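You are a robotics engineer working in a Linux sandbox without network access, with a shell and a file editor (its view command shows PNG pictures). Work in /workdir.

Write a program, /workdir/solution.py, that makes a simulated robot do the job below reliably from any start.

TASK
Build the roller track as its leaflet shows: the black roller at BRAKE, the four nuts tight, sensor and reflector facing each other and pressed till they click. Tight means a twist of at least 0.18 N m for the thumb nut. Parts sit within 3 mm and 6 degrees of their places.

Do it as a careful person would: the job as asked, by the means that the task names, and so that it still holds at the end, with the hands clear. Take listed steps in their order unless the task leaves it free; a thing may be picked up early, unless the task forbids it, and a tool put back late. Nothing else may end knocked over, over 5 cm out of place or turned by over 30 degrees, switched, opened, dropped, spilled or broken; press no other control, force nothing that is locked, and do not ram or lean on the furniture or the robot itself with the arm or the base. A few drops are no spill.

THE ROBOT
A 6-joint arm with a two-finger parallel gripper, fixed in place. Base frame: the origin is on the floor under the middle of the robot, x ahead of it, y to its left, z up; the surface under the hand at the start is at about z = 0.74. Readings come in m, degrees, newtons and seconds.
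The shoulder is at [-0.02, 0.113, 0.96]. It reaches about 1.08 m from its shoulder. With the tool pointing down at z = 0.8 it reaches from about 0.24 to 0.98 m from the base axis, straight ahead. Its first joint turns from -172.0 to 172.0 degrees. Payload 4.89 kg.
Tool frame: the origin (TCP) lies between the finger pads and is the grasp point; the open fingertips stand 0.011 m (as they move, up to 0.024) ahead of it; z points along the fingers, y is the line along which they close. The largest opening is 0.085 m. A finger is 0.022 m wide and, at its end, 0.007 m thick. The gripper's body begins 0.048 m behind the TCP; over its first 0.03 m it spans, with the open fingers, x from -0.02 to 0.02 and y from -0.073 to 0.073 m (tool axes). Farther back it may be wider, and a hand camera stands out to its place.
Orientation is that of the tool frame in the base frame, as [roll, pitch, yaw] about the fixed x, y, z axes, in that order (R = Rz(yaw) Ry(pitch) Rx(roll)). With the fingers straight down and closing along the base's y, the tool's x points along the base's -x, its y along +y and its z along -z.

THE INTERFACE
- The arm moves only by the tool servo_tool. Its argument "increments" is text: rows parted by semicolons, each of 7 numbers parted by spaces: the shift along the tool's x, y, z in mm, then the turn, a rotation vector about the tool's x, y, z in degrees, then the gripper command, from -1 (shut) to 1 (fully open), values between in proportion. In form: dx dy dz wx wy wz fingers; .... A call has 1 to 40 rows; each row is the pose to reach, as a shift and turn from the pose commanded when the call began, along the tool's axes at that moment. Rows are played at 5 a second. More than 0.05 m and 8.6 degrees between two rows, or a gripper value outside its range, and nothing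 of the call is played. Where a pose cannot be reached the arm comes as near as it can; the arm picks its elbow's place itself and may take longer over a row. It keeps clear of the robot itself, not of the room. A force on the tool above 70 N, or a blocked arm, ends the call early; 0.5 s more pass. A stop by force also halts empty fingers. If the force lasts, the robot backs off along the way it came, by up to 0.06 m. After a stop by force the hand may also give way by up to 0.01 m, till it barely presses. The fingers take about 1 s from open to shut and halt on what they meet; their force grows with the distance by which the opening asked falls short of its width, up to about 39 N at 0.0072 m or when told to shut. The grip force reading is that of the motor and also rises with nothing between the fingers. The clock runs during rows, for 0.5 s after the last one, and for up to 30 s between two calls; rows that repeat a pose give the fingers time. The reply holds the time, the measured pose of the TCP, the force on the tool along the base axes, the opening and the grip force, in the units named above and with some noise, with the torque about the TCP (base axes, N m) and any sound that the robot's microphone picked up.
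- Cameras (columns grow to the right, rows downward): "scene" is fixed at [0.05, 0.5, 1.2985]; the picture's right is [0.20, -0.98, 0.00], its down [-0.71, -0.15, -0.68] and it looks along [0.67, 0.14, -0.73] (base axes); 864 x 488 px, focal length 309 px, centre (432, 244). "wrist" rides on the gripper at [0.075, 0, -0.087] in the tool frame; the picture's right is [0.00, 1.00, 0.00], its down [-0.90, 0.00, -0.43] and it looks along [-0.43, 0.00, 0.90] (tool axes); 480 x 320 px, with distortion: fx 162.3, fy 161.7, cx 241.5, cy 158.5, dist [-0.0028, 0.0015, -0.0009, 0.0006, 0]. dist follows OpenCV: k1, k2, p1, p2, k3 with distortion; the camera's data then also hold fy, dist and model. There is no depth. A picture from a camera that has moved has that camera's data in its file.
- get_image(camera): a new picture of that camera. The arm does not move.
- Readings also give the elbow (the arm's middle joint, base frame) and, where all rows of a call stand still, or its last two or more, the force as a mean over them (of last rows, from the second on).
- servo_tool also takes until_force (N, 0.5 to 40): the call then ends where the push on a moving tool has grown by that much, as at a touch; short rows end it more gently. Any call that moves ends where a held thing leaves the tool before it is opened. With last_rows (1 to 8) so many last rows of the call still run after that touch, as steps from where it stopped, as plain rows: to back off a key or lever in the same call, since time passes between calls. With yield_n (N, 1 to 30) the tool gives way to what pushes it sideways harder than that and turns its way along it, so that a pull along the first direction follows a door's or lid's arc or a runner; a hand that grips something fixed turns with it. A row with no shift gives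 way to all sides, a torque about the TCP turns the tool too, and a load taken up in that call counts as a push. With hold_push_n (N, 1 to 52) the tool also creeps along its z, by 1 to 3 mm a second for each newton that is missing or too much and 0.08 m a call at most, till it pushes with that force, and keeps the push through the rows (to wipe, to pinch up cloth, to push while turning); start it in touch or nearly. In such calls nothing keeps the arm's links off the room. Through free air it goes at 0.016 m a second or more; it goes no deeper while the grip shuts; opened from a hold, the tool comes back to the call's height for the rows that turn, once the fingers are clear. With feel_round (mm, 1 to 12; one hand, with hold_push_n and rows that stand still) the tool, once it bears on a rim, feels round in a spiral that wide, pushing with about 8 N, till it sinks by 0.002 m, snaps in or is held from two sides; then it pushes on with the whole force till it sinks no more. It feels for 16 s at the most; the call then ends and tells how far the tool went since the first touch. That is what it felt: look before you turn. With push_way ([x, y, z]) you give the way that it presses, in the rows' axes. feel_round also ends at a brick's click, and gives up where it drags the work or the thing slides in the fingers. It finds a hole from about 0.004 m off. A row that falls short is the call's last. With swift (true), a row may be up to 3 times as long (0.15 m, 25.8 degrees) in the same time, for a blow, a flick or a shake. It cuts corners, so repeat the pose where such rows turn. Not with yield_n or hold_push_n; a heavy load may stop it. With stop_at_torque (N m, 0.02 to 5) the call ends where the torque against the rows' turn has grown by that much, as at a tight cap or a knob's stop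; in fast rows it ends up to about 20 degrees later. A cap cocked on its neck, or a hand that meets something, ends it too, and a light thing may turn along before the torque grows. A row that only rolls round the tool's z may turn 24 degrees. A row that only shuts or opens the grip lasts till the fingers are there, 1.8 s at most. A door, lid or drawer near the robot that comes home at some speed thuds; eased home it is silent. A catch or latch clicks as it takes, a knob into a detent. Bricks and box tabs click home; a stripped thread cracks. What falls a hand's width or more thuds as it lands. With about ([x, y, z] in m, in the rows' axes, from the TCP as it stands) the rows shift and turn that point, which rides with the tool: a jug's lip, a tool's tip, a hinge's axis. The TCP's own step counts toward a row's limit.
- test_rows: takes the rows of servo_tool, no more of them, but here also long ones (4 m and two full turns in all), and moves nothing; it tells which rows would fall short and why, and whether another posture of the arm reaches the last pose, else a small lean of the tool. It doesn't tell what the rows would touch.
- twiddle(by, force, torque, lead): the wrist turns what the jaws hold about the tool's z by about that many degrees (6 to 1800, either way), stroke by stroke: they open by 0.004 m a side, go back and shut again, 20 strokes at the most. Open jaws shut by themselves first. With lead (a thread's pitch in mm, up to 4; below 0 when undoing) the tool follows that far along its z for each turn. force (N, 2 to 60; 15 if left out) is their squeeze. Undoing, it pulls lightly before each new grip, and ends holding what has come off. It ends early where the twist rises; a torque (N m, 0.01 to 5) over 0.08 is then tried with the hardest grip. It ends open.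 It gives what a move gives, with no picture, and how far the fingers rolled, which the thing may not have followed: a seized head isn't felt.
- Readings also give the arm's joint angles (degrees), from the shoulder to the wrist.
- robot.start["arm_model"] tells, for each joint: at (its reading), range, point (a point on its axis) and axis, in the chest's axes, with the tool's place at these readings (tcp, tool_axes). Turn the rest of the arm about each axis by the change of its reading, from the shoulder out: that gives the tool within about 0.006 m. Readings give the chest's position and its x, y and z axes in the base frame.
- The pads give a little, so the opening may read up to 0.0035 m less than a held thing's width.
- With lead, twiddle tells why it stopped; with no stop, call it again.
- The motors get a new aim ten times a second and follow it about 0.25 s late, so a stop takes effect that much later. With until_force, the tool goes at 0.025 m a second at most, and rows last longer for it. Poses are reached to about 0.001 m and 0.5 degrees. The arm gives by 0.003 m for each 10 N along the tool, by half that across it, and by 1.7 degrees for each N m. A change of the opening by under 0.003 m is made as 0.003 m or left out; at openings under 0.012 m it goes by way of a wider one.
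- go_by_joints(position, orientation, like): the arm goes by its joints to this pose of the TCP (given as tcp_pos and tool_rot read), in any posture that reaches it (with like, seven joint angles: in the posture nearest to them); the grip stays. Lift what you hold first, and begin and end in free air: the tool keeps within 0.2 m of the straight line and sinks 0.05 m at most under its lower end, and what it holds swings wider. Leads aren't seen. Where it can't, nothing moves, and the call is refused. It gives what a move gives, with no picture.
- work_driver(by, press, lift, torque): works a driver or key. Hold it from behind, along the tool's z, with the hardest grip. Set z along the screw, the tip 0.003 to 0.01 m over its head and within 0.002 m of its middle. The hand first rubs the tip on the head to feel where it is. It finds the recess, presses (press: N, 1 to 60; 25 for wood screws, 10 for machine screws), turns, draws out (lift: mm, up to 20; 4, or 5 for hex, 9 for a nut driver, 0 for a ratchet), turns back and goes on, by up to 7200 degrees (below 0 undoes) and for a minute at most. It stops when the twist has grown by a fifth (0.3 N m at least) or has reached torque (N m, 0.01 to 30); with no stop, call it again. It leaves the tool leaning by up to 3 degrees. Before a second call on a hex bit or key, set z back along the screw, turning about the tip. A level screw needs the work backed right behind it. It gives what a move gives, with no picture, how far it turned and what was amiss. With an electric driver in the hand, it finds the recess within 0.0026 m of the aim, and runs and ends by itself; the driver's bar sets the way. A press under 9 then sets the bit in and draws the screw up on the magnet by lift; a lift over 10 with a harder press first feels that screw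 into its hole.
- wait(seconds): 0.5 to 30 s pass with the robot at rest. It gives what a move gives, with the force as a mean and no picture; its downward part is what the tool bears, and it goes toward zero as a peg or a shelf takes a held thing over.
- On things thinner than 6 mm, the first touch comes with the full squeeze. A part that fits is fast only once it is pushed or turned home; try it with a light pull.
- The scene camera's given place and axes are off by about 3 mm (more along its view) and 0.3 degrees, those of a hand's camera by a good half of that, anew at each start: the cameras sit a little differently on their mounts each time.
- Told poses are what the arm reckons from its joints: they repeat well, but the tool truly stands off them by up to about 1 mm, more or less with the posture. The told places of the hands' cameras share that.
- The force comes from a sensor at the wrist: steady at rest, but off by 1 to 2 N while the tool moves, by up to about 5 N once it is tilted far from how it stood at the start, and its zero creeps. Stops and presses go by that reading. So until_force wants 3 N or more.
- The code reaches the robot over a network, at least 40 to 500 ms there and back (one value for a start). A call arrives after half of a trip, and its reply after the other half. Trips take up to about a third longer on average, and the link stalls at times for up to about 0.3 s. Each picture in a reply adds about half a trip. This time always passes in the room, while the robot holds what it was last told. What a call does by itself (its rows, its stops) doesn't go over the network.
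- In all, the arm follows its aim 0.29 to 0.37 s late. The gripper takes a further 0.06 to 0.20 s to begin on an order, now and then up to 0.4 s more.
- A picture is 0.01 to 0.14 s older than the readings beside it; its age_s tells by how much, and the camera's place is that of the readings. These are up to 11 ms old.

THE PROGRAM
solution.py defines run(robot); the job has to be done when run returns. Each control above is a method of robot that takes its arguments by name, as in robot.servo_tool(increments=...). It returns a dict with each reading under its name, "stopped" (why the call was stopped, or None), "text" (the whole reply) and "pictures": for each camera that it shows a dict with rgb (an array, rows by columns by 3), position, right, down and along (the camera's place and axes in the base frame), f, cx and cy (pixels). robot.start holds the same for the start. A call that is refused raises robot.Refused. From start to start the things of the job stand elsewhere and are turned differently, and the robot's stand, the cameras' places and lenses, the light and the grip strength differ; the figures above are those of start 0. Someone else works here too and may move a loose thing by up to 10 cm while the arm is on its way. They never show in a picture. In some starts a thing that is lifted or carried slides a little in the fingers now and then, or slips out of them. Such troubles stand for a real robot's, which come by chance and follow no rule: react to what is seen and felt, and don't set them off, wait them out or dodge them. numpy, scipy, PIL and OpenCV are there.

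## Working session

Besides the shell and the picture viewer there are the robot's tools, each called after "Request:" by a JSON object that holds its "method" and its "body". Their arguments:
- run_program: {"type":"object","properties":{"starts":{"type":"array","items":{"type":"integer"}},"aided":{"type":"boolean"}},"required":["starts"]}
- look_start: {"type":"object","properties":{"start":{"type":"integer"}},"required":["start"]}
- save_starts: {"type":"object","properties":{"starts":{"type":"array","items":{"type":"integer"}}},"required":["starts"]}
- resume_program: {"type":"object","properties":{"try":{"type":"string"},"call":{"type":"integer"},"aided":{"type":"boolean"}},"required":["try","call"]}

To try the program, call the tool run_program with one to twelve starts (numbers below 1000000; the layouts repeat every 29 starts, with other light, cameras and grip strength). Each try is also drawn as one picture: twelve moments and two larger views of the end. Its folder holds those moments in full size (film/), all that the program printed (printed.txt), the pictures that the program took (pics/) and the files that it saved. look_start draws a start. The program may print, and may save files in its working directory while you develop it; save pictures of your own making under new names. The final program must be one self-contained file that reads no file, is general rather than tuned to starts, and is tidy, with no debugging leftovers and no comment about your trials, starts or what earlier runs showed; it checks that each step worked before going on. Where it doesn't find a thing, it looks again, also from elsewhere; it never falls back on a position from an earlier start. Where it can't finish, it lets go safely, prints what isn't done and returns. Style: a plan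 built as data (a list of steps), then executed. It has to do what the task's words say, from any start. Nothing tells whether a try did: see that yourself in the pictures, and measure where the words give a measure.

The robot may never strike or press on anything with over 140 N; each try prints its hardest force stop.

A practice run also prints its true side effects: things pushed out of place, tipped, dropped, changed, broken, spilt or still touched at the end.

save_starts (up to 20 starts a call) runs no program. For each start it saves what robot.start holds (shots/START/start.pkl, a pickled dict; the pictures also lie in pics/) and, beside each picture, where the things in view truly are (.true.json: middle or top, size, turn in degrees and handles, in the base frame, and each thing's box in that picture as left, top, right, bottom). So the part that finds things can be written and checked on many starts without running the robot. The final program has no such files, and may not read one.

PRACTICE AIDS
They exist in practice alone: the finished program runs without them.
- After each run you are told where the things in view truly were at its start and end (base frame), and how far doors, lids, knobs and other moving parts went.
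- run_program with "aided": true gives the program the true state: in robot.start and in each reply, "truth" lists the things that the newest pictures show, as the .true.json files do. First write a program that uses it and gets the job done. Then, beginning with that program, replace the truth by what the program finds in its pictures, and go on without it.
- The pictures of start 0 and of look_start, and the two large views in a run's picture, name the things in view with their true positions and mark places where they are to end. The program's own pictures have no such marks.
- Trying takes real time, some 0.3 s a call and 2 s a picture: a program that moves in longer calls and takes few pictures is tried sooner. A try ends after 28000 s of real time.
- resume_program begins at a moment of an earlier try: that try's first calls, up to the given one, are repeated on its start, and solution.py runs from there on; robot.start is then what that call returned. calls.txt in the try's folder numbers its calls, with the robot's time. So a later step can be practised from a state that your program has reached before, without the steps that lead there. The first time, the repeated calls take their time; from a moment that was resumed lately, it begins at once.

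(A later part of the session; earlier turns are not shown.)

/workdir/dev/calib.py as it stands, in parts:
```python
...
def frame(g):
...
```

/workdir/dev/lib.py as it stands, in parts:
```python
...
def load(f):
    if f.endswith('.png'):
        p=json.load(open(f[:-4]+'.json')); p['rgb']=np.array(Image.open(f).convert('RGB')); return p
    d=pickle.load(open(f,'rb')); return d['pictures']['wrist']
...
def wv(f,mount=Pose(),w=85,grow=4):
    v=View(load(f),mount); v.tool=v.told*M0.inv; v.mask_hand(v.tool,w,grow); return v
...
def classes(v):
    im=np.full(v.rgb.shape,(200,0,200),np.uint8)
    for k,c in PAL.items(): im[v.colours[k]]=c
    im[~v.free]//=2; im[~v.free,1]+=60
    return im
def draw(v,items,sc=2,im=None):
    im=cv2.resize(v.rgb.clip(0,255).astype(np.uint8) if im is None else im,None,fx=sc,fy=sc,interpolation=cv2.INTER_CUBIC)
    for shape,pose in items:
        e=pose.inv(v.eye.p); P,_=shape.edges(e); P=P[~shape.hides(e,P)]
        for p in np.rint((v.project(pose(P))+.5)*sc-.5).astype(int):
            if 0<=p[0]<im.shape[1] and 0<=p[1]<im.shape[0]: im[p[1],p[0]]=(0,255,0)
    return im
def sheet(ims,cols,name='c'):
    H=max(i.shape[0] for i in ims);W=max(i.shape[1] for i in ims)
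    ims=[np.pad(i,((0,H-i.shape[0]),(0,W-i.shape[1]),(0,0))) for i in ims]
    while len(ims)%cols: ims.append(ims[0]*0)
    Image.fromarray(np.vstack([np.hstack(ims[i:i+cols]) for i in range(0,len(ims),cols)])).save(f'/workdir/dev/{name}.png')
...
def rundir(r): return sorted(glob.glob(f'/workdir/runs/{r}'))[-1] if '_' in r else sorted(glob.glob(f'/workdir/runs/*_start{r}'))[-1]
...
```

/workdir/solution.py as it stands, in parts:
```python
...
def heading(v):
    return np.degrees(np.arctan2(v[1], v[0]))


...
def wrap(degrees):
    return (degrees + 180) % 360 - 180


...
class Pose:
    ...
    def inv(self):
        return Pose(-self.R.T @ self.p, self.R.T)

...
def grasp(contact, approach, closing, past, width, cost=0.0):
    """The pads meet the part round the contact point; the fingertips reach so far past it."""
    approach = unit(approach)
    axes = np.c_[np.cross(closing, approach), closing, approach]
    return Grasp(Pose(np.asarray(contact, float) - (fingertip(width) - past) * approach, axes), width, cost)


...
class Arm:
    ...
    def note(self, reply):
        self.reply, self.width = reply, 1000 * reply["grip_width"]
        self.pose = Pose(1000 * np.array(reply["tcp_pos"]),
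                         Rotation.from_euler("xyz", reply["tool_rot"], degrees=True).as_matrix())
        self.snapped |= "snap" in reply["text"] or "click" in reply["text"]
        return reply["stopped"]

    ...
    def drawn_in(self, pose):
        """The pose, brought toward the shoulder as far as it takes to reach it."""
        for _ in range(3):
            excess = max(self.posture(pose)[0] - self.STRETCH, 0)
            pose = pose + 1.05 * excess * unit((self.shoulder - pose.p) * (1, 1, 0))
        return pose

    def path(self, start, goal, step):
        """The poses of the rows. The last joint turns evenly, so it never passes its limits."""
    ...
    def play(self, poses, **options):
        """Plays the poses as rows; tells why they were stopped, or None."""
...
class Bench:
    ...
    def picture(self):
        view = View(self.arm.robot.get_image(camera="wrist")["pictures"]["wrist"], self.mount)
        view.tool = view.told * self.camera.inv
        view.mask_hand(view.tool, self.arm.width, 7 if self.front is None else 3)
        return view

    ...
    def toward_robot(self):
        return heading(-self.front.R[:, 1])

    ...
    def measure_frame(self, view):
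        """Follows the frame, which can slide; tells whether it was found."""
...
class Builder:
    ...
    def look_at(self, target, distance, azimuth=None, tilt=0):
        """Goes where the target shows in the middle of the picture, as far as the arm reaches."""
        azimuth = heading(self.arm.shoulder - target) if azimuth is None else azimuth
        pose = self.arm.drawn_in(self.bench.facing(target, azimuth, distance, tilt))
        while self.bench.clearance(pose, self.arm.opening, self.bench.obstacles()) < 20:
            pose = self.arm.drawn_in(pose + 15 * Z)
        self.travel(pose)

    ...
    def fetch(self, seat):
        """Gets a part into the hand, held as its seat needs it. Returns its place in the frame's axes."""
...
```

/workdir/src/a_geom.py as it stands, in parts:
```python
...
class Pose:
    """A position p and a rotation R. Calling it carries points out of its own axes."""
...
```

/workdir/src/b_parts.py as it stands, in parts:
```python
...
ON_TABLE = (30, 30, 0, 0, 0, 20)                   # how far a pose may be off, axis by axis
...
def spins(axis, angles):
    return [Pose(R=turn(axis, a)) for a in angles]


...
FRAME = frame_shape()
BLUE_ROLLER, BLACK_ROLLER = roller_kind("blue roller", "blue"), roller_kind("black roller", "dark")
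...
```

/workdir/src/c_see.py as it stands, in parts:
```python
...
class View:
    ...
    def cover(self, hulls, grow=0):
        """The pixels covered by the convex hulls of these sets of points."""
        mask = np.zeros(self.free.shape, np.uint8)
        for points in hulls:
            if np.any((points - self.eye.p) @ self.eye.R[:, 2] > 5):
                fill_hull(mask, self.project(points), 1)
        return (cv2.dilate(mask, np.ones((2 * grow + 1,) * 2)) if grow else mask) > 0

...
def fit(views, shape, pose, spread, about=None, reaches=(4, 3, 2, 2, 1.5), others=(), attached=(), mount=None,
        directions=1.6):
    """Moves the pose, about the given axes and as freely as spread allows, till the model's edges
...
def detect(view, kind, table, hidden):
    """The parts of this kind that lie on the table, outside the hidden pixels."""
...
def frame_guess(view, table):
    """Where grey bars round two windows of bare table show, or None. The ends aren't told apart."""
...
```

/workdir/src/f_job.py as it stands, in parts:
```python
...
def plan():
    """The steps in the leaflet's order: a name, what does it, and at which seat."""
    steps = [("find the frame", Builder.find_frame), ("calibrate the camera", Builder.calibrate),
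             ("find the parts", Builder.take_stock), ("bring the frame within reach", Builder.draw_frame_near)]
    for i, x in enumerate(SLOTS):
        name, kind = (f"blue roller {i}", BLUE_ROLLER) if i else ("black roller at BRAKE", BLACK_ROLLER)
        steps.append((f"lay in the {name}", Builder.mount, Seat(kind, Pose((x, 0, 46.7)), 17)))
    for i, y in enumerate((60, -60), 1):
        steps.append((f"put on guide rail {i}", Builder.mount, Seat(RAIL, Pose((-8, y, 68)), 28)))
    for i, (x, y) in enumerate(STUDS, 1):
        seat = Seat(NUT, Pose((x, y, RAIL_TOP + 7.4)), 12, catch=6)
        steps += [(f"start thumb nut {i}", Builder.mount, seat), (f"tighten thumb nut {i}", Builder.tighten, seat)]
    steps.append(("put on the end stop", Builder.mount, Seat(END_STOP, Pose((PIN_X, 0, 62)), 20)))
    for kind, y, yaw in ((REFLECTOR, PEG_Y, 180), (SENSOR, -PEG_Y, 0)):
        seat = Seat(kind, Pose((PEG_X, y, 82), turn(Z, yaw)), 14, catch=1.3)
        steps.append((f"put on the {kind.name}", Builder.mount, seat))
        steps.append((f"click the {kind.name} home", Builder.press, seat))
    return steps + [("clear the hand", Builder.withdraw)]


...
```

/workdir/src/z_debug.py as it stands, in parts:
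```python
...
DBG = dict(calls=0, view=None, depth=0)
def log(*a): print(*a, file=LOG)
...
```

View /workdir/runs/047_start808072/film.png

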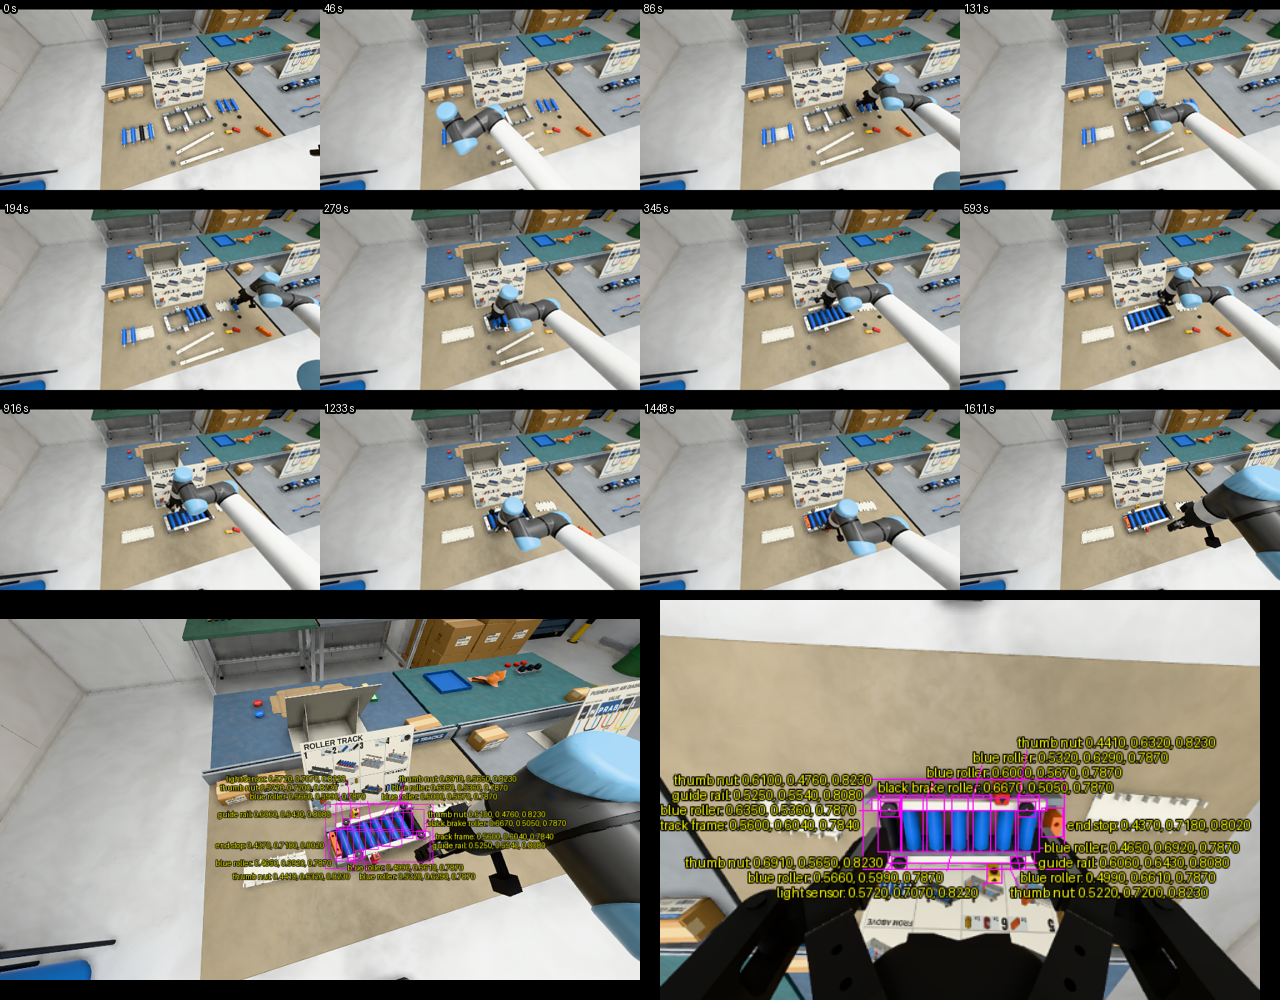

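```bash
cd /workdir/dev; cat slips.py; grep -n "left the tool" ../runs/047_start4101/calls.txt | head; sed -n 1,5p ../runs/047_start4101/calls.txt | cut -c1-250; cat ../shots/0/pics/*scene.true.json | python3 -c "
import json,sys
d=json.load(sys.stdin)
for t in (d if isinstance(d,list) else d.get('things',d)): print(t)" | cut -c1-220
```

```text
import sys,glob,re
for d in sorted(glob.glob('/workdir/runs/0[234]*')):
    try: L=open(d+'/log.txt').read().split('\n')
    except: continue
    step=''
    for i,l in enumerate(L):
        if l.startswith('=='): step=l[3:]
        if 'left the tool' in l and l.lstrip().startswith('#'):
            prev=[x for x in L[:i] if x.lstrip().startswith('#') and ' p [' in x][-1]
            ctx=[x.strip() for x in L[:i] if re.match(r' (take|insert|put_down)',x)][-1]
            g=lambda x:re.search(r'p \[(.*?)\]',x).group(1)
            print(d[-11:],step[-16:],l.split()[0],ctx[:8],'from',g(prev),'at',g(l),re.search(r'row \d+',l).group(0),'thud' if 'thud' in l else '')
1 2.0 s servo_tool
2 2.5 s get_image
3 5.7 s servo_tool
4 6.3 s get_image
5 9.1 s servo_tool
{'name': 'track frame', 'centre': [0.537, 0.594, 0.784], 'size': [0.36, 0.2, 0.088], 'yaw': -45.0, 'tilt': 0, 'foot_top_z': [0.74, 0.828], 'box': [347, 195, 513, 309]}
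{'name': 'black brake roller', 'centre': [0.337, 0.845, 0.761], 'size': [0.03, 0.03, 0.132], 'yaw': -32.0, 'tilt': 90, 'foot_top_z': [0.743, 0.778], 'box': [274, 281, 313, 323]}
{'name': 'blue roller', 'centre': [0.235, 0.909, 0.761], 'size': [0.03, 0.03, 0.132], 'yaw': -32.0, 'tilt': 90, 'foot_top_z': [0.743, 0.778], 'box': [214, 318, 254, 367]}
{'name': 'blue roller', 'centre': [0.286, 0.877, 0.761], 'size': [0.03, 0.03, 0.132], 'yaw': -32.0, 'tilt': 90, 'foot_top_z': [0.743, 0.778], 'box': [245, 299, 285, 344]}
{'name': 'blue roller', 'centre': [0.388, 0.813, 0.761], 'size': [0.03, 0.03, 0.132], 'yaw': -32.0, 'tilt': 90, 'foot_top_z': [0.743, 0.778], 'box': [300, 265, 338, 303]}
{'name': 'blue roller', 'centre': [0.722, 0.424, 0.761], 'size': [0.03, 0.03, 0.132], 'yaw': -40.0, 'tilt': 90, 'foot_top_z': [0.743, 0.778], 'box': [491, 194, 530, 223]}
{'name': 'blue roller', 'centre': [0.769, 0.386, 0.761], 'size': [0.03, 0.03, 0.132], 'yaw': -40.0, 'tilt': 90, 'foot_top_z': [0.743, 0.778], 'box': [505, 186, 544, 213]}
{'name': 'blue roller', 'centre': [0.815, 0.347, 0.761], 'size': [0.03, 0.03, 0.132], 'yaw': -40.0, 'tilt': 90, 'foot_top_z': [0.743, 0.778], 'box': [519, 178, 558, 204]}
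{'name': 'guide rail', 'centre': [0.375, 0.417, 0.748], 'size': [0.3, 0.016, 0.016], 'yaw': -43.0, 'tilt': 0, 'foot_top_z': [0.74, 0.756], 'box': [442, 285, 560, 376]}
{'name': 'guide rail', 'centre': [0.456, 0.478, 0.748], 'size': [0.3, 0.016, 0.016], 'yaw': -42.0, 'tilt': 0, 'foot_top_z': [0.74, 0.756], 'box': [420, 252, 529, 330]}
{'name': 'end stop', 'centre': [0.603, 0.167, 0.758], 'size': [0.018, 0.08, 0.036], 'yaw': -47.0, 'tilt': 0, 'foot_top_z': [0.74, 0.776], 'box': [600, 239, 641, 274]}
{'name': 'thumb nut', 'centre': [0.179, 0.547, 0.747], 'size': [0.026, 0.026, 0.015], 'yaw': -147.0, 'tilt': 0, 'foot_top_z': [0.74, 0.755], 'box': [409, 411, 426, 431]}
{'name': 'thumb nut', 'centre': [0.631, 0.126, 0.747], 'size': [0.026, 0.026, 0.015], 'yaw': 108.0, 'tilt': 0, 'foot_top_z': [0.74, 0.755], 'box': [628, 247, 641, 258]}
{'name': 'thumb nut', 'centre': [0.31, 0.631, 0.747], 'size': [0.026, 0.026, 0.015], 'yaw': -115.0, 'tilt': 0, 'foot_top_z': [0.74, 0.755], 'box': [384, 328, 398, 343]}
{'name': 'thumb nut', 'centre': [0.735, 0.276, 0.747], 'size': [0.026, 0.026, 0.015], 'yaw': 18.0, 'tilt': 0, 'foot_top_z': [0.74, 0.755], 'box': [560, 211, 571, 220]}
{'name': 'light sensor', 'centre': [0.584, 0.337, 0.751], 'size': [0.022, 0.022, 0.044], 'yaw': -131.0, 'tilt': 90, 'foot_top_z': [0.74, 0.762], 'box': [533, 244, 555, 262]}
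```

```bash
cd /workdir; for r in runs/04[4-7]_*; do n=$(grep -c "left the tool" $r/printed.txt); echo "$(basename $r) $n $(tail -1 $r/printed.txt | cut -c1-50) :: $(grep 'left the tool' $r/printed.txt | sed 's/: stopped in row/ r/; s/: the held thing left the tool//; s/lay in the //; s/put on //' | tr '\n' '|')"; done
```

```text
044_start204 0 The roller track is built. :: 
044_start205 0 The roller track is built. :: 
044_start206 0 The roller track is built. :: 
044_start207 0 The roller track is built. :: 
044_start208 2 The roller track is built. :: blue roller 4 r 6; the co|the sensor r 14; the commande|
044_start209 0 Not done: start thumb nut 4, tighten thumb nut 4,  :: 
044_start210 0 The roller track is built. :: 
044_start211 0 The roller track is built. :: 
044_start212 0 The roller track is built. :: 
044_start213 0 The roller track is built. :: 
045_start209 0 The roller track is built. :: 
045_start214 0 The roller track is built. :: 
045_start215 0 The roller track is built. :: 
045_start216 0 The roller track is built. :: 
045_start217 0 The roller track is built. :: 
045_start218 2 The roller track is built. :: blue roller 5 r 4|the reflector r 13|
045_start219 2 The roller track is built. :: blue roller 3 r 5|start thumb nut 4 r 13|
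045_start220 0 The roller track is built. :: 
045_start221 0 The roller track is built. :: 
045_start222 1 Not done: start thumb nut 4, tighten thumb nut 4,  :: start thumb nut 2 r 4|
045_start223 3 The roller track is built. :: the reflector r 3|the sensor r 4|the sensor r 5|
046_start224 0 The roller track is built. :: 
046_start225 1 The roller track is built. :: the end stop r 4|
046_start226 0 The roller track is built. :: 
046_start227 0 The roller track is built. :: 
046_start228 1 The roller track is built. :: the reflector r 7|
046_start229 0 The roller track is built. :: 
046_start230 0 The roller track is built. :: 
046_start231 0 The roller track is built. :: 
046_start232 0 The roller track is built. :: 
046_start233 0 The roller track is built. :: 
046_start234 0 The roller track is built. :: 
046_start235 0 The roller track is built. :: 
047_start12345 2 The roller track is built. :: guide rail 2 r 4|guide rail 2 r 4|
047_start131313 2 The roller track is built. :: black roller at BRAKE r 8|guide rail 2 r 8|
047_start23456 0 The roller track is built. :: 
047_start250008 0 The roller track is built. :: 
047_start400004 3 The roller track is built. :: blue roller 2 r 7|guide rail 1 r 8|guide rail 2 r 4|
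047_start4101 1 Not done: lay in the blue roller 6, put on guide r :: blue roller 2 r 8|
047_start50021 3 The roller track is built. :: blue roller 3 r 6|the sensor r 20|the sensor r 6|
047_start654321 3 Not done: start thumb nut 4, tighten thumb nut 4,  :: blue roller 3 r 6|guide rail 1 r 6|start thumb nut 2 r 7|
047_start7777 0 The roller track is built. :: 
047_start808072 0 The roller track is built. :: 
047_start88888 0 The roller track is built. :: 
047_start999001 1 The roller track is built. :: black roller at BRAKE r 5|
```

```bash
cd /workdir; awk '{print $1,$2,$4}' runs/047_start4101/calls.txt | sed -n 60,110p | tr '\n' ';'; ls runs/047_start4101/pics/*.png | wc -l;  ls runs/047_start4101/pics/*.png | xargs -n1 basename | tr '\n' ' ' | cut -c1-900
```

```text
60 147.8 servo_tool;61 150.5 servo_tool;62 152.4 servo_tool;63 155.0 servo_tool;64 155.4 get_image;65 158.4 servo_tool;66 159.7 servo_tool;67 161.2 servo_tool;68 164.1 servo_tool;69 167.4 servo_tool;70 167.8 get_image;71 171.2 servo_tool;72 171.7 get_image;73 174.5 servo_tool;74 175.0 get_image;75 179.2 servo_tool;76 179.7 get_image;77 188.6 servo_tool;78 189.1 get_image;79 191.5 servo_tool;80 194.6 servo_tool;81 197.2 servo_tool;82 199.1 servo_tool;83 201.8 servo_tool;84 202.2 get_image;85 207.1 servo_tool;86 207.7 get_image;87 209.8 servo_tool;88 211.5 servo_tool;89 212.9 servo_tool;90 217.2 servo_tool;91 219.0 servo_tool;92 220.4 servo_tool;93 223.3 servo_tool;94 223.8 get_image;95 232.6 servo_tool;96 233.0 get_image;97 235.6 servo_tool;98 238.6 servo_tool;99 241.2 servo_tool;100 242.9 servo_tool;101 245.5 servo_tool;102 246.0 get_image;103 250.5 servo_tool;104 251.0 get_image;105 253.2 servo_tool;106 254.8 servo_tool;107 256.3 servo_tool;108 260.6 servo_tool;109 262.4 servo_tool;110 263.9 servo_tool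;178
000_scene.png 000_wrist.png 002_wrist.png 005_wrist.png 007_wrist.png 010_wrist.png 012_wrist.png 015_wrist.png 017_wrist.png 021_wrist.png 024_wrist.png 027_wrist.png 030_wrist.png 038_wrist.png 041_wrist.png 051_wrist.png 054_wrist.png 062_wrist.png 065_wrist.png 074_wrist.png 078_wrist.png 085_wrist.png 092_wrist.png 095_wrist.png 097_wrist.png 099_wrist.png 102_wrist.png 109_wrist.png 111_wrist.png 121_wrist.png 123_wrist.png 130_wrist.png 133_wrist.png 142_wrist.png 144_wrist.png 151_wrist.png 154_wrist.png 163_wrist.png 165_wrist.png 172_wrist.png 174_wrist.png 183_wrist.png 185_wrist.png 188_wrist.png 190_wrist.png 192_wrist.png 194_wrist.png 197_wrist.png 199_wrist.png 201_wrist.png 203_wrist.png 206_wrist.png 208_wrist.png 210_wrist.png 212_wrist.png 214_wrist.png 217_wrist.png 219_wrist.png 221_wrist.png 223_wrist.png 226_wrist.png 228_wrist.png 230_wrist.png 235_wrist.png 238_
```

```bash
cd /workdir/dev; rm -f c.png; cat > shp.py <<'E'
from lib import *
r=sys.argv[1]; sc=float(sys.argv[2]); cols=int(sys.argv[3]); ims=[]
for n in sys.argv[4:]:
    im=np.array(Image.open(f'{rundir(r)}/pics/{int(n):03d}_wrist.png').convert('RGB'))
    im=cv2.resize(im,None,fx=sc,fy=sc,interpolation=cv2.INTER_CUBIC); cv2.putText(im,n,(4,16),0,.55,(255,0,255),1); ims.append(im)
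sheet(ims,cols)
E
python3 shp.py 047_start4101 1.1 3 85 92 95 97 99 102
```

```text
(no output)
```

View /workdir/dev/c.png

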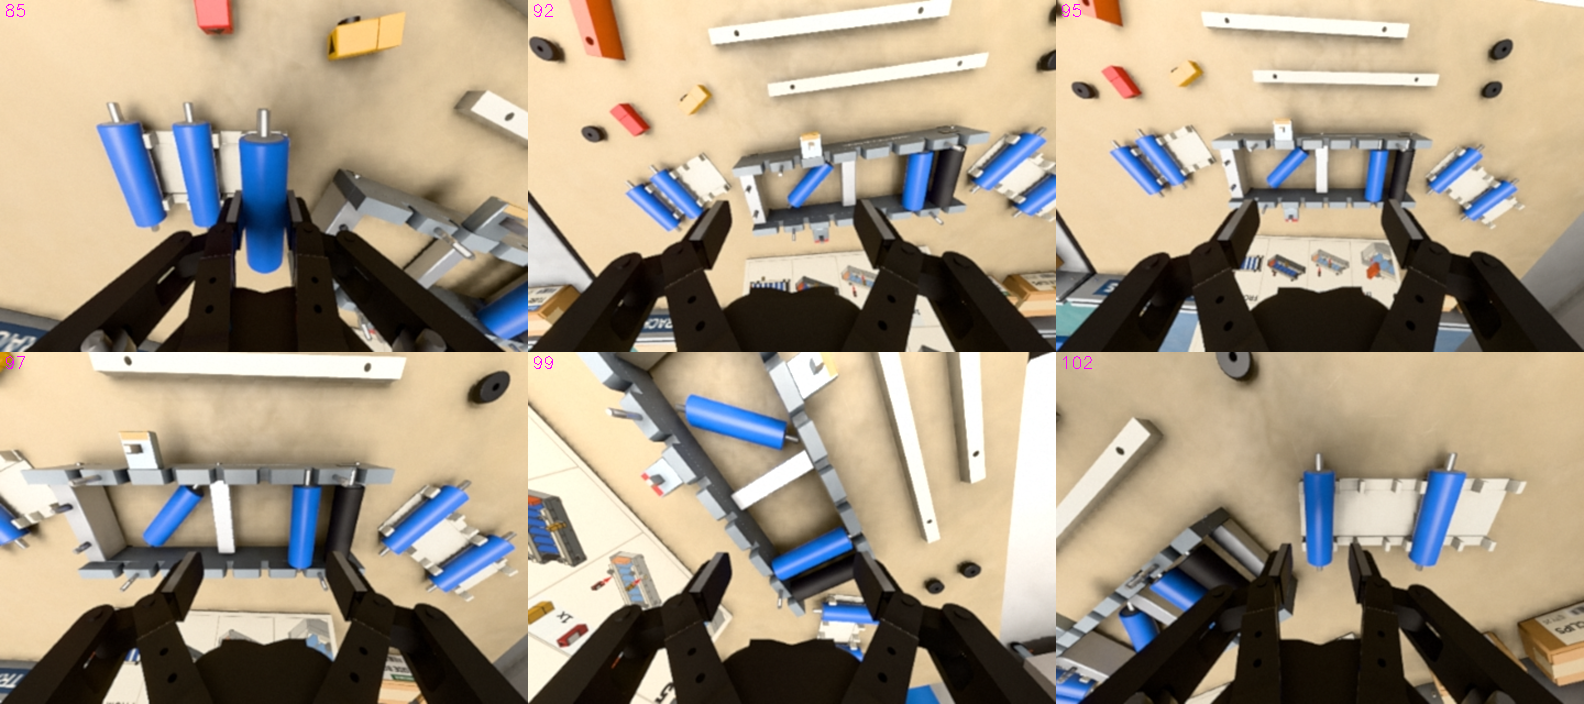

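```bash
cd /workdir/dev; rm -f c.png; cat > t50.py <<'E'
from lib import *
r=rundir('047_start4101'); ims=[]
for n in (92,95,97,99):
    v=wv(f'{r}/pics/{n:03d}_wrist.png',grow=3)
    g=Pose((0,0,0))
    if n==92:
        F=frame_guess(wv(f'{r}/pics/005_wrist.png'),740)
        F=max([fit([v],FRAME,F*h,ON_TABLE,reaches=(5,4,3,3,2,2)) for h in spins(Z,(0,180))],key=lambda f:f[1])[0]
    F,a,_=fit([v],FRAME,F,ON_TABLE); print(n,F.six,a)
    hidden=v.cover([F(c) for c in FRAME.corners],2)
    th=detect(v,BLUE_ROLLER,740,hidden)
    for t in th: print('   ',(F.inv*t.pose).six,round(t.score,2),t.dbg)
    im=classes(v); im[hidden]//=2
    ims.append(draw(v,[(t.kind.shape,t.pose) for t in th],1.5,im))
sheet(ims,2)
E
python3 t50.py
```

```text
92 [567.82 597.27 740.     0.     0.   141.85] 0.5396082144925909
    [267.05  -6.35  21.    -0.    -0.   -36.1 ] 0.85 (np.float64(0.83), np.float64(0.86), np.float64(1.0))
    [-57.85   8.02  21.    -0.    -0.   -43.87] 0.58 (np.float64(0.92), np.float64(0.92), np.float64(0.4))
    [-298.01   16.73   21.     -0.      0.     17.96] 0.68 (np.float64(0.85), np.float64(0.75), np.float64(0.77))
    [364.94 -78.28  21.    -0.    -0.   -36.22] 0.64 (np.float64(0.85), np.float64(0.82), np.float64(0.59))
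    [-352.34   -2.86   21.     -0.      0.     20.45] 0.81 (np.float64(0.76), np.float64(0.86), np.float64(0.96))
95 [570.15 595.8  740.     0.     0.   141.79] 0.5064671176168393
    [-292.81   17.01   21.     -0.      0.     20.69] 0.88 (np.float64(0.82), np.float64(0.91), np.float64(1.0))
    [-349.27   -3.99   21.     -0.      0.     20.36] 0.81 (np.float64(0.75), np.float64(0.84), np.float64(1.0))
    [269.66  -5.71  21.    -0.    -0.   -36.35] 0.78 (np.float64(0.83), np.float64(0.76), np.float64(1.0))
    [-56.22   3.64  21.    -0.    -0.   -44.34] 0.61 (np.float64(0.91), np.float64(0.89), np.float64(0.46))
    [366.27 -76.49  21.    -0.    -0.   -36.71] 0.85 (np.float64(0.82), np.float64(0.87), np.float64(1.0))
97 [570.07 596.16 740.     0.     0.   141.85] 0.3221263609270047
    [269.96  -6.62  21.    -0.    -0.   -36.83] 0.85 (np.float64(0.87), np.float64(0.84), np.float64(1.0))
    [364.74 -76.64  21.    -0.    -0.   -36.92] 0.86 (np.float64(0.84), np.float64(0.88), np.float64(1.0))
99 [569.39 598.57 740.     0.     0.   141.75] 0.2962216558894833
    [267.46  -8.65  21.     0.     0.   144.3 ] 0.61 (np.float64(0.86), np.float64(0.72), np.float64(0.63))
```

View /workdir/dev/c.png

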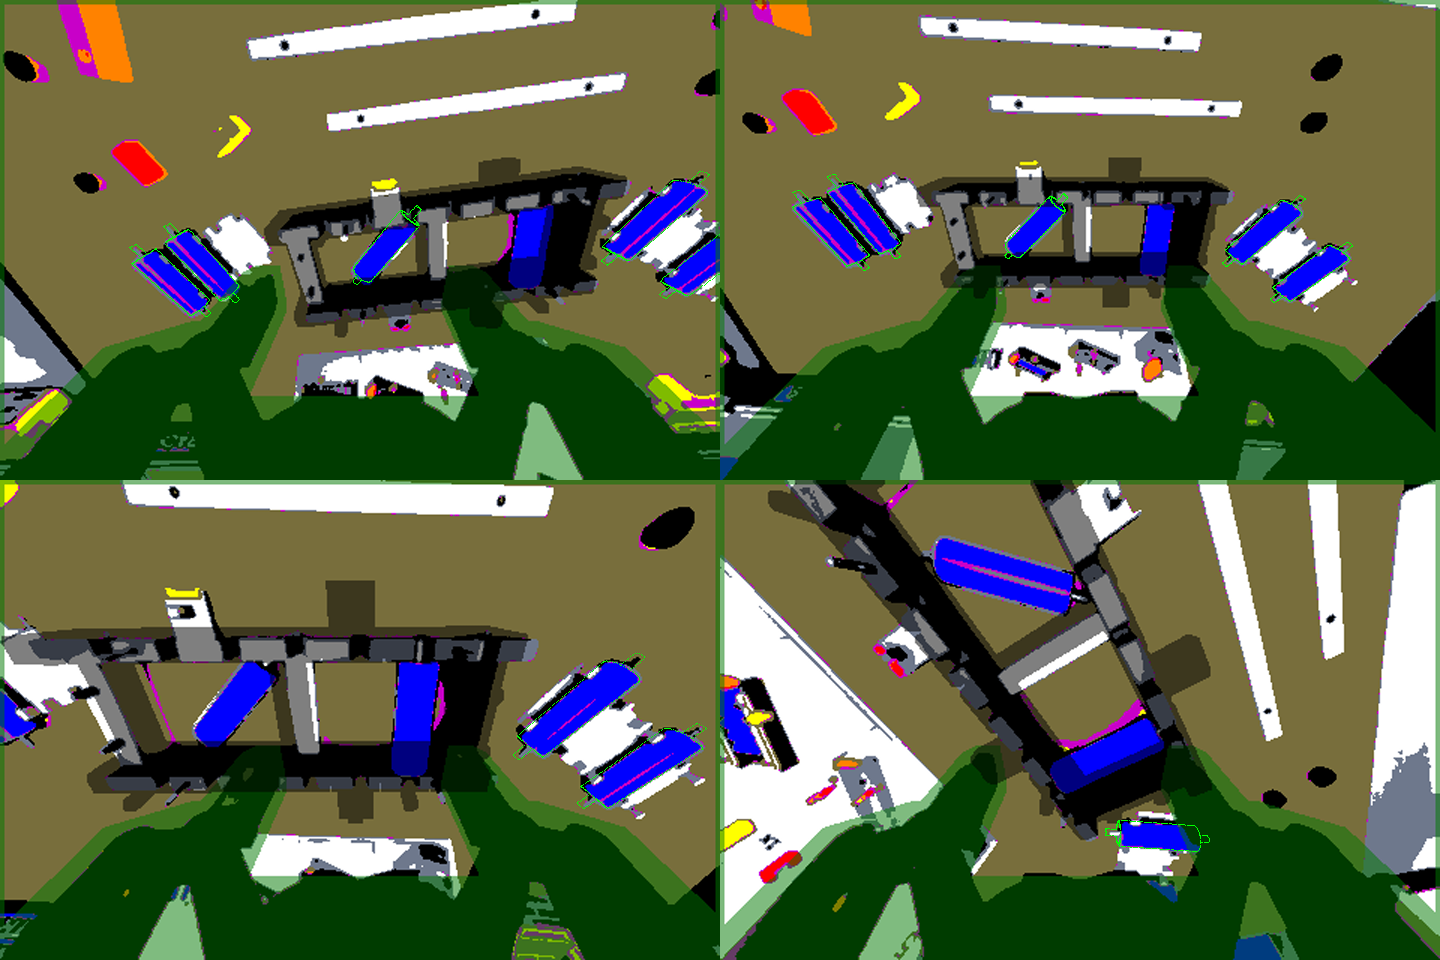

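```bash
cd /workdir/dev; python3 slips.py | sed 's/\.[0-9][0-9]//g' | cut -c1-130; cat build.py; cat h_dropr.py; cat h_drop.py
```

```text
022_start23  on guide rail 1 #155 take from 12 -136 26 at 13 -136 59 row 5 
022_start23 on the reflector #482 insert r from -38 -180 95 at -16 -150 164 row 6 thud
022_start27  on guide rail 1 #160 take from 78 -152 26 at 78 -152 62 row 6 
/023_start2 ut on the sensor #443 insert s from -1 220 94 at 43 88 163 row 9 thud
023_start27  roller at BRAKE #35 take from -325 -57 35 at -325 -56 83 row 8 
023_start27 ut on the sensor #449 put_down from 241 -30 77 at -6 -191 62 row 29 
/023_start3 he blue roller 5 #120 insert b from 413 14 85 at 334 10 163 row 6 thud
/023_start3 on the reflector #373 take from -288 71 45 at -288 72 95 row 8 
/023_start3 ut on the sensor #441 put_down from -239 143 76 at -198 153 163 row 6 thud
024_start11  on the end stop #337 take from 229 -212 40 at 228 -212 89 row 8 
024_start11 ut on the sensor #464 insert s from -9 -215 95 at 60 -87 153 row 8 thud
/024_start5 he blue roller 1 #45 take from 265 104 33 at 264 104 64 row 5 
/024_start5 he blue roller 2 #79 insert b from -307 -75 82 at -255 -60 163 row 5 thud
/024_start9 tart thumb nut 1 #206 insert t from -95 -146 76 at -108 -106 164 row 5 
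025_start42 he blue roller 2 #63 take from 331 27 36 at 334 29 85 row 8 
025_start42 he blue roller 2 #77 take from 331 27 36 at 332 27 67 row 5 
025_start49 ut on the sensor #430 put_down from 252 -140 66 at 250 -147 152 row 3 
026_start66 he blue roller 3 #99 take from 326 120 32 at 327 114 68 row 6 
029_start79  roller at BRAKE #27 take from -306 90 34 at -302 89 84 row 8 
029_start95  on the end stop #367 insert e from 362 -212 89 at 361 -212 164 row 4 
6_start1092 tart thumb nut 1 #236 take from -141 -216 27 at -142 -217 63 row 6 
7_start2003 ut on the sensor #425 put_down from -216 215 67 at -200 217 163 row 6 thud
7_start2005  roller at BRAKE #35 take from -310 26 34 at -311 27 84 row 8 
7_start2005  on guide rail 1 #177 insert g from -130 -158 77 at -107 -108 163 row 5 thud
7_start2006 he blue roller 5 #119 insert b from -442 -54 85 at -389 -48 163 row 5 thud
7_start2007  on the end stop #368 insert e from 369 -233 89 at 266 -114 163 row 8 thud
0_start2005  on guide rail 1 #56 take from -132 -156 39 at -133 -156 39 row 1 
042_start54 drop #39 take from -330 -83 33 at -330 -83 64 row 5 
042_start54 he blue roller 3 #219 take from 320 14 34 at 321 14 84 row 8 
042_start56 drop #112 take from -273 -87 37 at -273 -88 71 row 6 
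042_start58 he blue roller 4 #318 take from 307 43 36 at 307 43 40 row 1 
44_start208 he blue roller 4 #99 take from 321 81 34 at 321 80 73 row 6 
44_start208 ut on the sensor #476 insert s from 0 -220 94 at 43 -125 163 row 14 thud
45_start218 he blue roller 5 #120 insert b from 339 -19 83 at 320 -18 164 row 4 
45_start218 on the reflector #411 insert r from 2 -221 95 at 26 -144 162 row 13 thud
45_start219 he blue roller 3 #80 take from -410 6 34 at -410 7 66 row 5 
45_start219 tart thumb nut 4 #320 insert t from -387 107 76 at -115 82 162 row 13 thud
45_start222 tart thumb nut 2 #229 insert t from -217 -242 76 at -208 -215 163 row 4 thud
45_start223 on the reflector #398 put_down from 388 -171 69 at 380 -181 161 row 3 
45_start223 ut on the sensor #506 insert s from 3 -192 94 at 5 -186 163 row 4 thud
45_start223 ut on the sensor #532 take from -68 -192 26 at -76 -187 56 row 5 
46_start225  on the end stop #340 insert e from 285 -169 89 at 269 -145 164 row 4 
46_start228 on the reflector #383 take from 2 -220 46 at 2 -219 88 row 7 
import glob,sys
A=sys.argv[1:]; final=A==['final']; hook=[a[1:] for a in A if a[0]=='@']; A=[a for a in A if a[0]!='@']
s=''.join(open(f).read() for f in sorted(glob.glob('/workdir/src/[a-y]_*.py')))
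if final: s=''.join(l for l in s.splitlines(True) if not l.rstrip().endswith('#D')).rstrip()+'\n'
else:
    s+=open('/workdir/src/z_debug.py').read()
    if A: s=s.replace('ONLY = None','ONLY = '+repr(A))
    if hook: s=s.replace('HOOK = None','HOOK = '+repr(''.join(open(f'/workdir/dev/h_{h}.py').read() for h in hook)))
compile(s,'solution.py','exec'); open('/workdir/solution.py','w').write(s); print(len(s.splitlines()),'lines')
# fetch a roller, drop it on the way, and go on
import random
def drop_test(self, seat, k):
    arm, bench = self.arm, self.bench
    if DBG.get("dropped") is seat: return
    place = self.fetch(seat); DBG["dropped"] = seat
    goal = bench.frame * place * bench.held.pose.inv
    up = [p + max(bench.table + 118 + 45.7 - p.p[2], 0) * Z for p in (arm.pose, goal)]
    a = arm.path(arm.pose, arm.drawn_in(up[0]), 35); poses = (a + arm.path(a[-1], arm.drawn_in(up[1]), 35))
    n = len(a) + k; poses = poses[:n + 3]
    rows = [[*(arm.pose.inv * p).six, (0 if i < n - 2 else 44) / 42.5 - 1] for i, p in enumerate(poses)]
    arm.note(arm.robot.servo_tool(increments="; ".join(" ".join(f"{v:.3f}" for v in r) for r in rows)))
    arm.opening = 44; arm.play([arm.pose] * 4); bench.held = None
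    self.recover()
    log("DROP", k, DBG["calls"], [(np.round(bench.front.inv(1000 * np.array(x["centre"]))), x["tilt"]) for x in DBG["truth"] if "roller" in x["name"] and "leaf" not in x["name"] and "crad" not in x["name"] and abs(x["centre"][2] - 0.761) > 0.0015 and abs(x["centre"][2] - 0.787) > 0.0015])
_plan0 = plan
def plan():
    P = _plan0(); out = P[:4]; random.seed(int(time.time()))
    for s in P[4:11]:
        out += [("drop", drop_test, s[2], random.choice([0, 1, 1, 2, 2, 3])), s]
    return out
# fetch a part, drop it, and fetch it again
def drop_test(self, kind):
    arm, bench = self.arm, self.bench
    seat = [s[2] for s in _plan0() if len(s) > 2 and s[2].kind is kind][0]
    self.fetch(seat); p = arm.pose.p.copy(); p[2] = bench.table
    log("FETCHED", kind.name, DBG["calls"])
    arm.move(arm.pose.moved((0, 0, 0, 0, 5, 0), arm.pose * Pose(15 * Z)))
    arm.opening = arm.width + 4
    arm.play([arm.pose + 6 * i * Z for i in range(1, 5)]); bench.held = None
    arm.opening = 85
    self.look_at(p, 300, bench.toward_robot()); bench.observe()
    key = kind.name.split()[-1]
    log("DROP", 0, kind.name, DBG["calls"], [(np.round(1000 * np.array(x["centre"]) - p), x["tilt"]) for x in DBG["truth"] if key in x["name"] and np.linalg.norm(1000 * np.array(x["centre"]) - p) < 120])
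    for t in bench.loose:
        if t.kind is kind and np.linalg.norm(t.pose.p - p) < 120: t.score = 3
_plan0 = plan
def plan(): return _plan0()[:3] + [("drop", drop_test, k) for k in [NUT] * 5]
```

```bash
cd /workdir/dev; cp ../solution.py final_047.py; mkdir -p src_047; cp ../src/* src_047/; cat > h_over.py <<'E'
# practice only: let a roller fall over the frame and take pictures of where it ends
import random
def fall(self, seat, where=None):
    arm, bench = self.arm, self.bench
    place = self.fetch(seat)
    goal = bench.frame * place * bench.held.pose.inv
    up = [p + max(bench.table + 118 + 45.7 - p.p[2], 0) * Z for p in (arm.pose, goal)]
    a = arm.path(arm.pose, arm.drawn_in(up[0]), 35); poses = (a + arm.path(a[-1], arm.drawn_in(up[1]), 35))
    over = [i for i, p in enumerate(poses) if abs(bench.frame.inv(p.p)[0]) < 190 and abs(bench.frame.inv(p.p)[1]) < 100]
    n = random.choice(over); spot = bench.frame.inv(poses[n].p); poses = (poses + poses[-1:] * 3)[:n + 3]
    rows = [[*(arm.pose.inv * p).six, (0 if i < n - 2 else bench.grasp.width + 14) / 42.5 - 1] for i, p in enumerate(poses)]
    arm.opening = 0
    if len(rows) > 40: arm.play(poses[:20]); poses = poses[20:]; n -= 20; rows = [[*(arm.pose.inv * p).six, (0 if i < n - 2 else bench.grasp.width + 14) / 42.5 - 1] for i, p in enumerate(poses)]
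    arm.note(arm.robot.servo_tool(increments="; ".join(" ".join(f"{v:.3f}" for v in r) for r in rows)))
    arm.opening = bench.grasp.width + 14; arm.play([arm.pose] * 4); bench.held = None
    return spot
def strays(self, key):
    bench = self.bench; out = []
    for x in DBG["truth"] or []:
        if key in x["name"] and "leaf" not in x["name"] and "crad" not in x["name"]:
            p = bench.frame.inv(1000 * np.array(x["centre"]))
            if abs(p[2] - 21) < 1.6 and abs(p[0]) > 200: continue
            if any(np.linalg.norm(p - q.p) < 4 for q in bench.mounted.values()): continue
            out.append((x["name"][:5], np.round(p).astype(int).tolist(), round(wrap(x["yaw"] - heading(bench.frame.R[:, 0]))), x["tilt"]))
    return out
E
cat > h_overdata.py <<'E'
def drop_test(self, seat):
    arm, bench = self.arm, self.bench
    spot = fall(self, seat); arm.opening = 85; ns = []
    self.look_at(bench.frame((0, 0, 45)), 330, bench.toward_robot()); bench.measure_frame(bench.picture()); ns.append(DBG["calls"])
    for swing in (0, 60, -60):
        self.look_at(bench.frame((0, 0, 30)), 250, bench.toward_robot() + swing); bench.picture(); ns.append(DBG["calls"])
    log("DROP", len(bench.mounted), np.round(spot), ns, strays(self, "roller"))
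_plan0 = plan
def plan():
    P = _plan0(); random.seed(time.time()); k = random.choice([0, 1, 2, 3, 3, 4, 4, 5])
    return P[:4 + k] + [("drop", drop_test, P[4 + k][2]), ("drop", drop_test, P[min(10, 5 + k + random.choice([0, 1, 2]))][2])]
E
python3 build.py @over @overdata
```

```text
1666 lines
```

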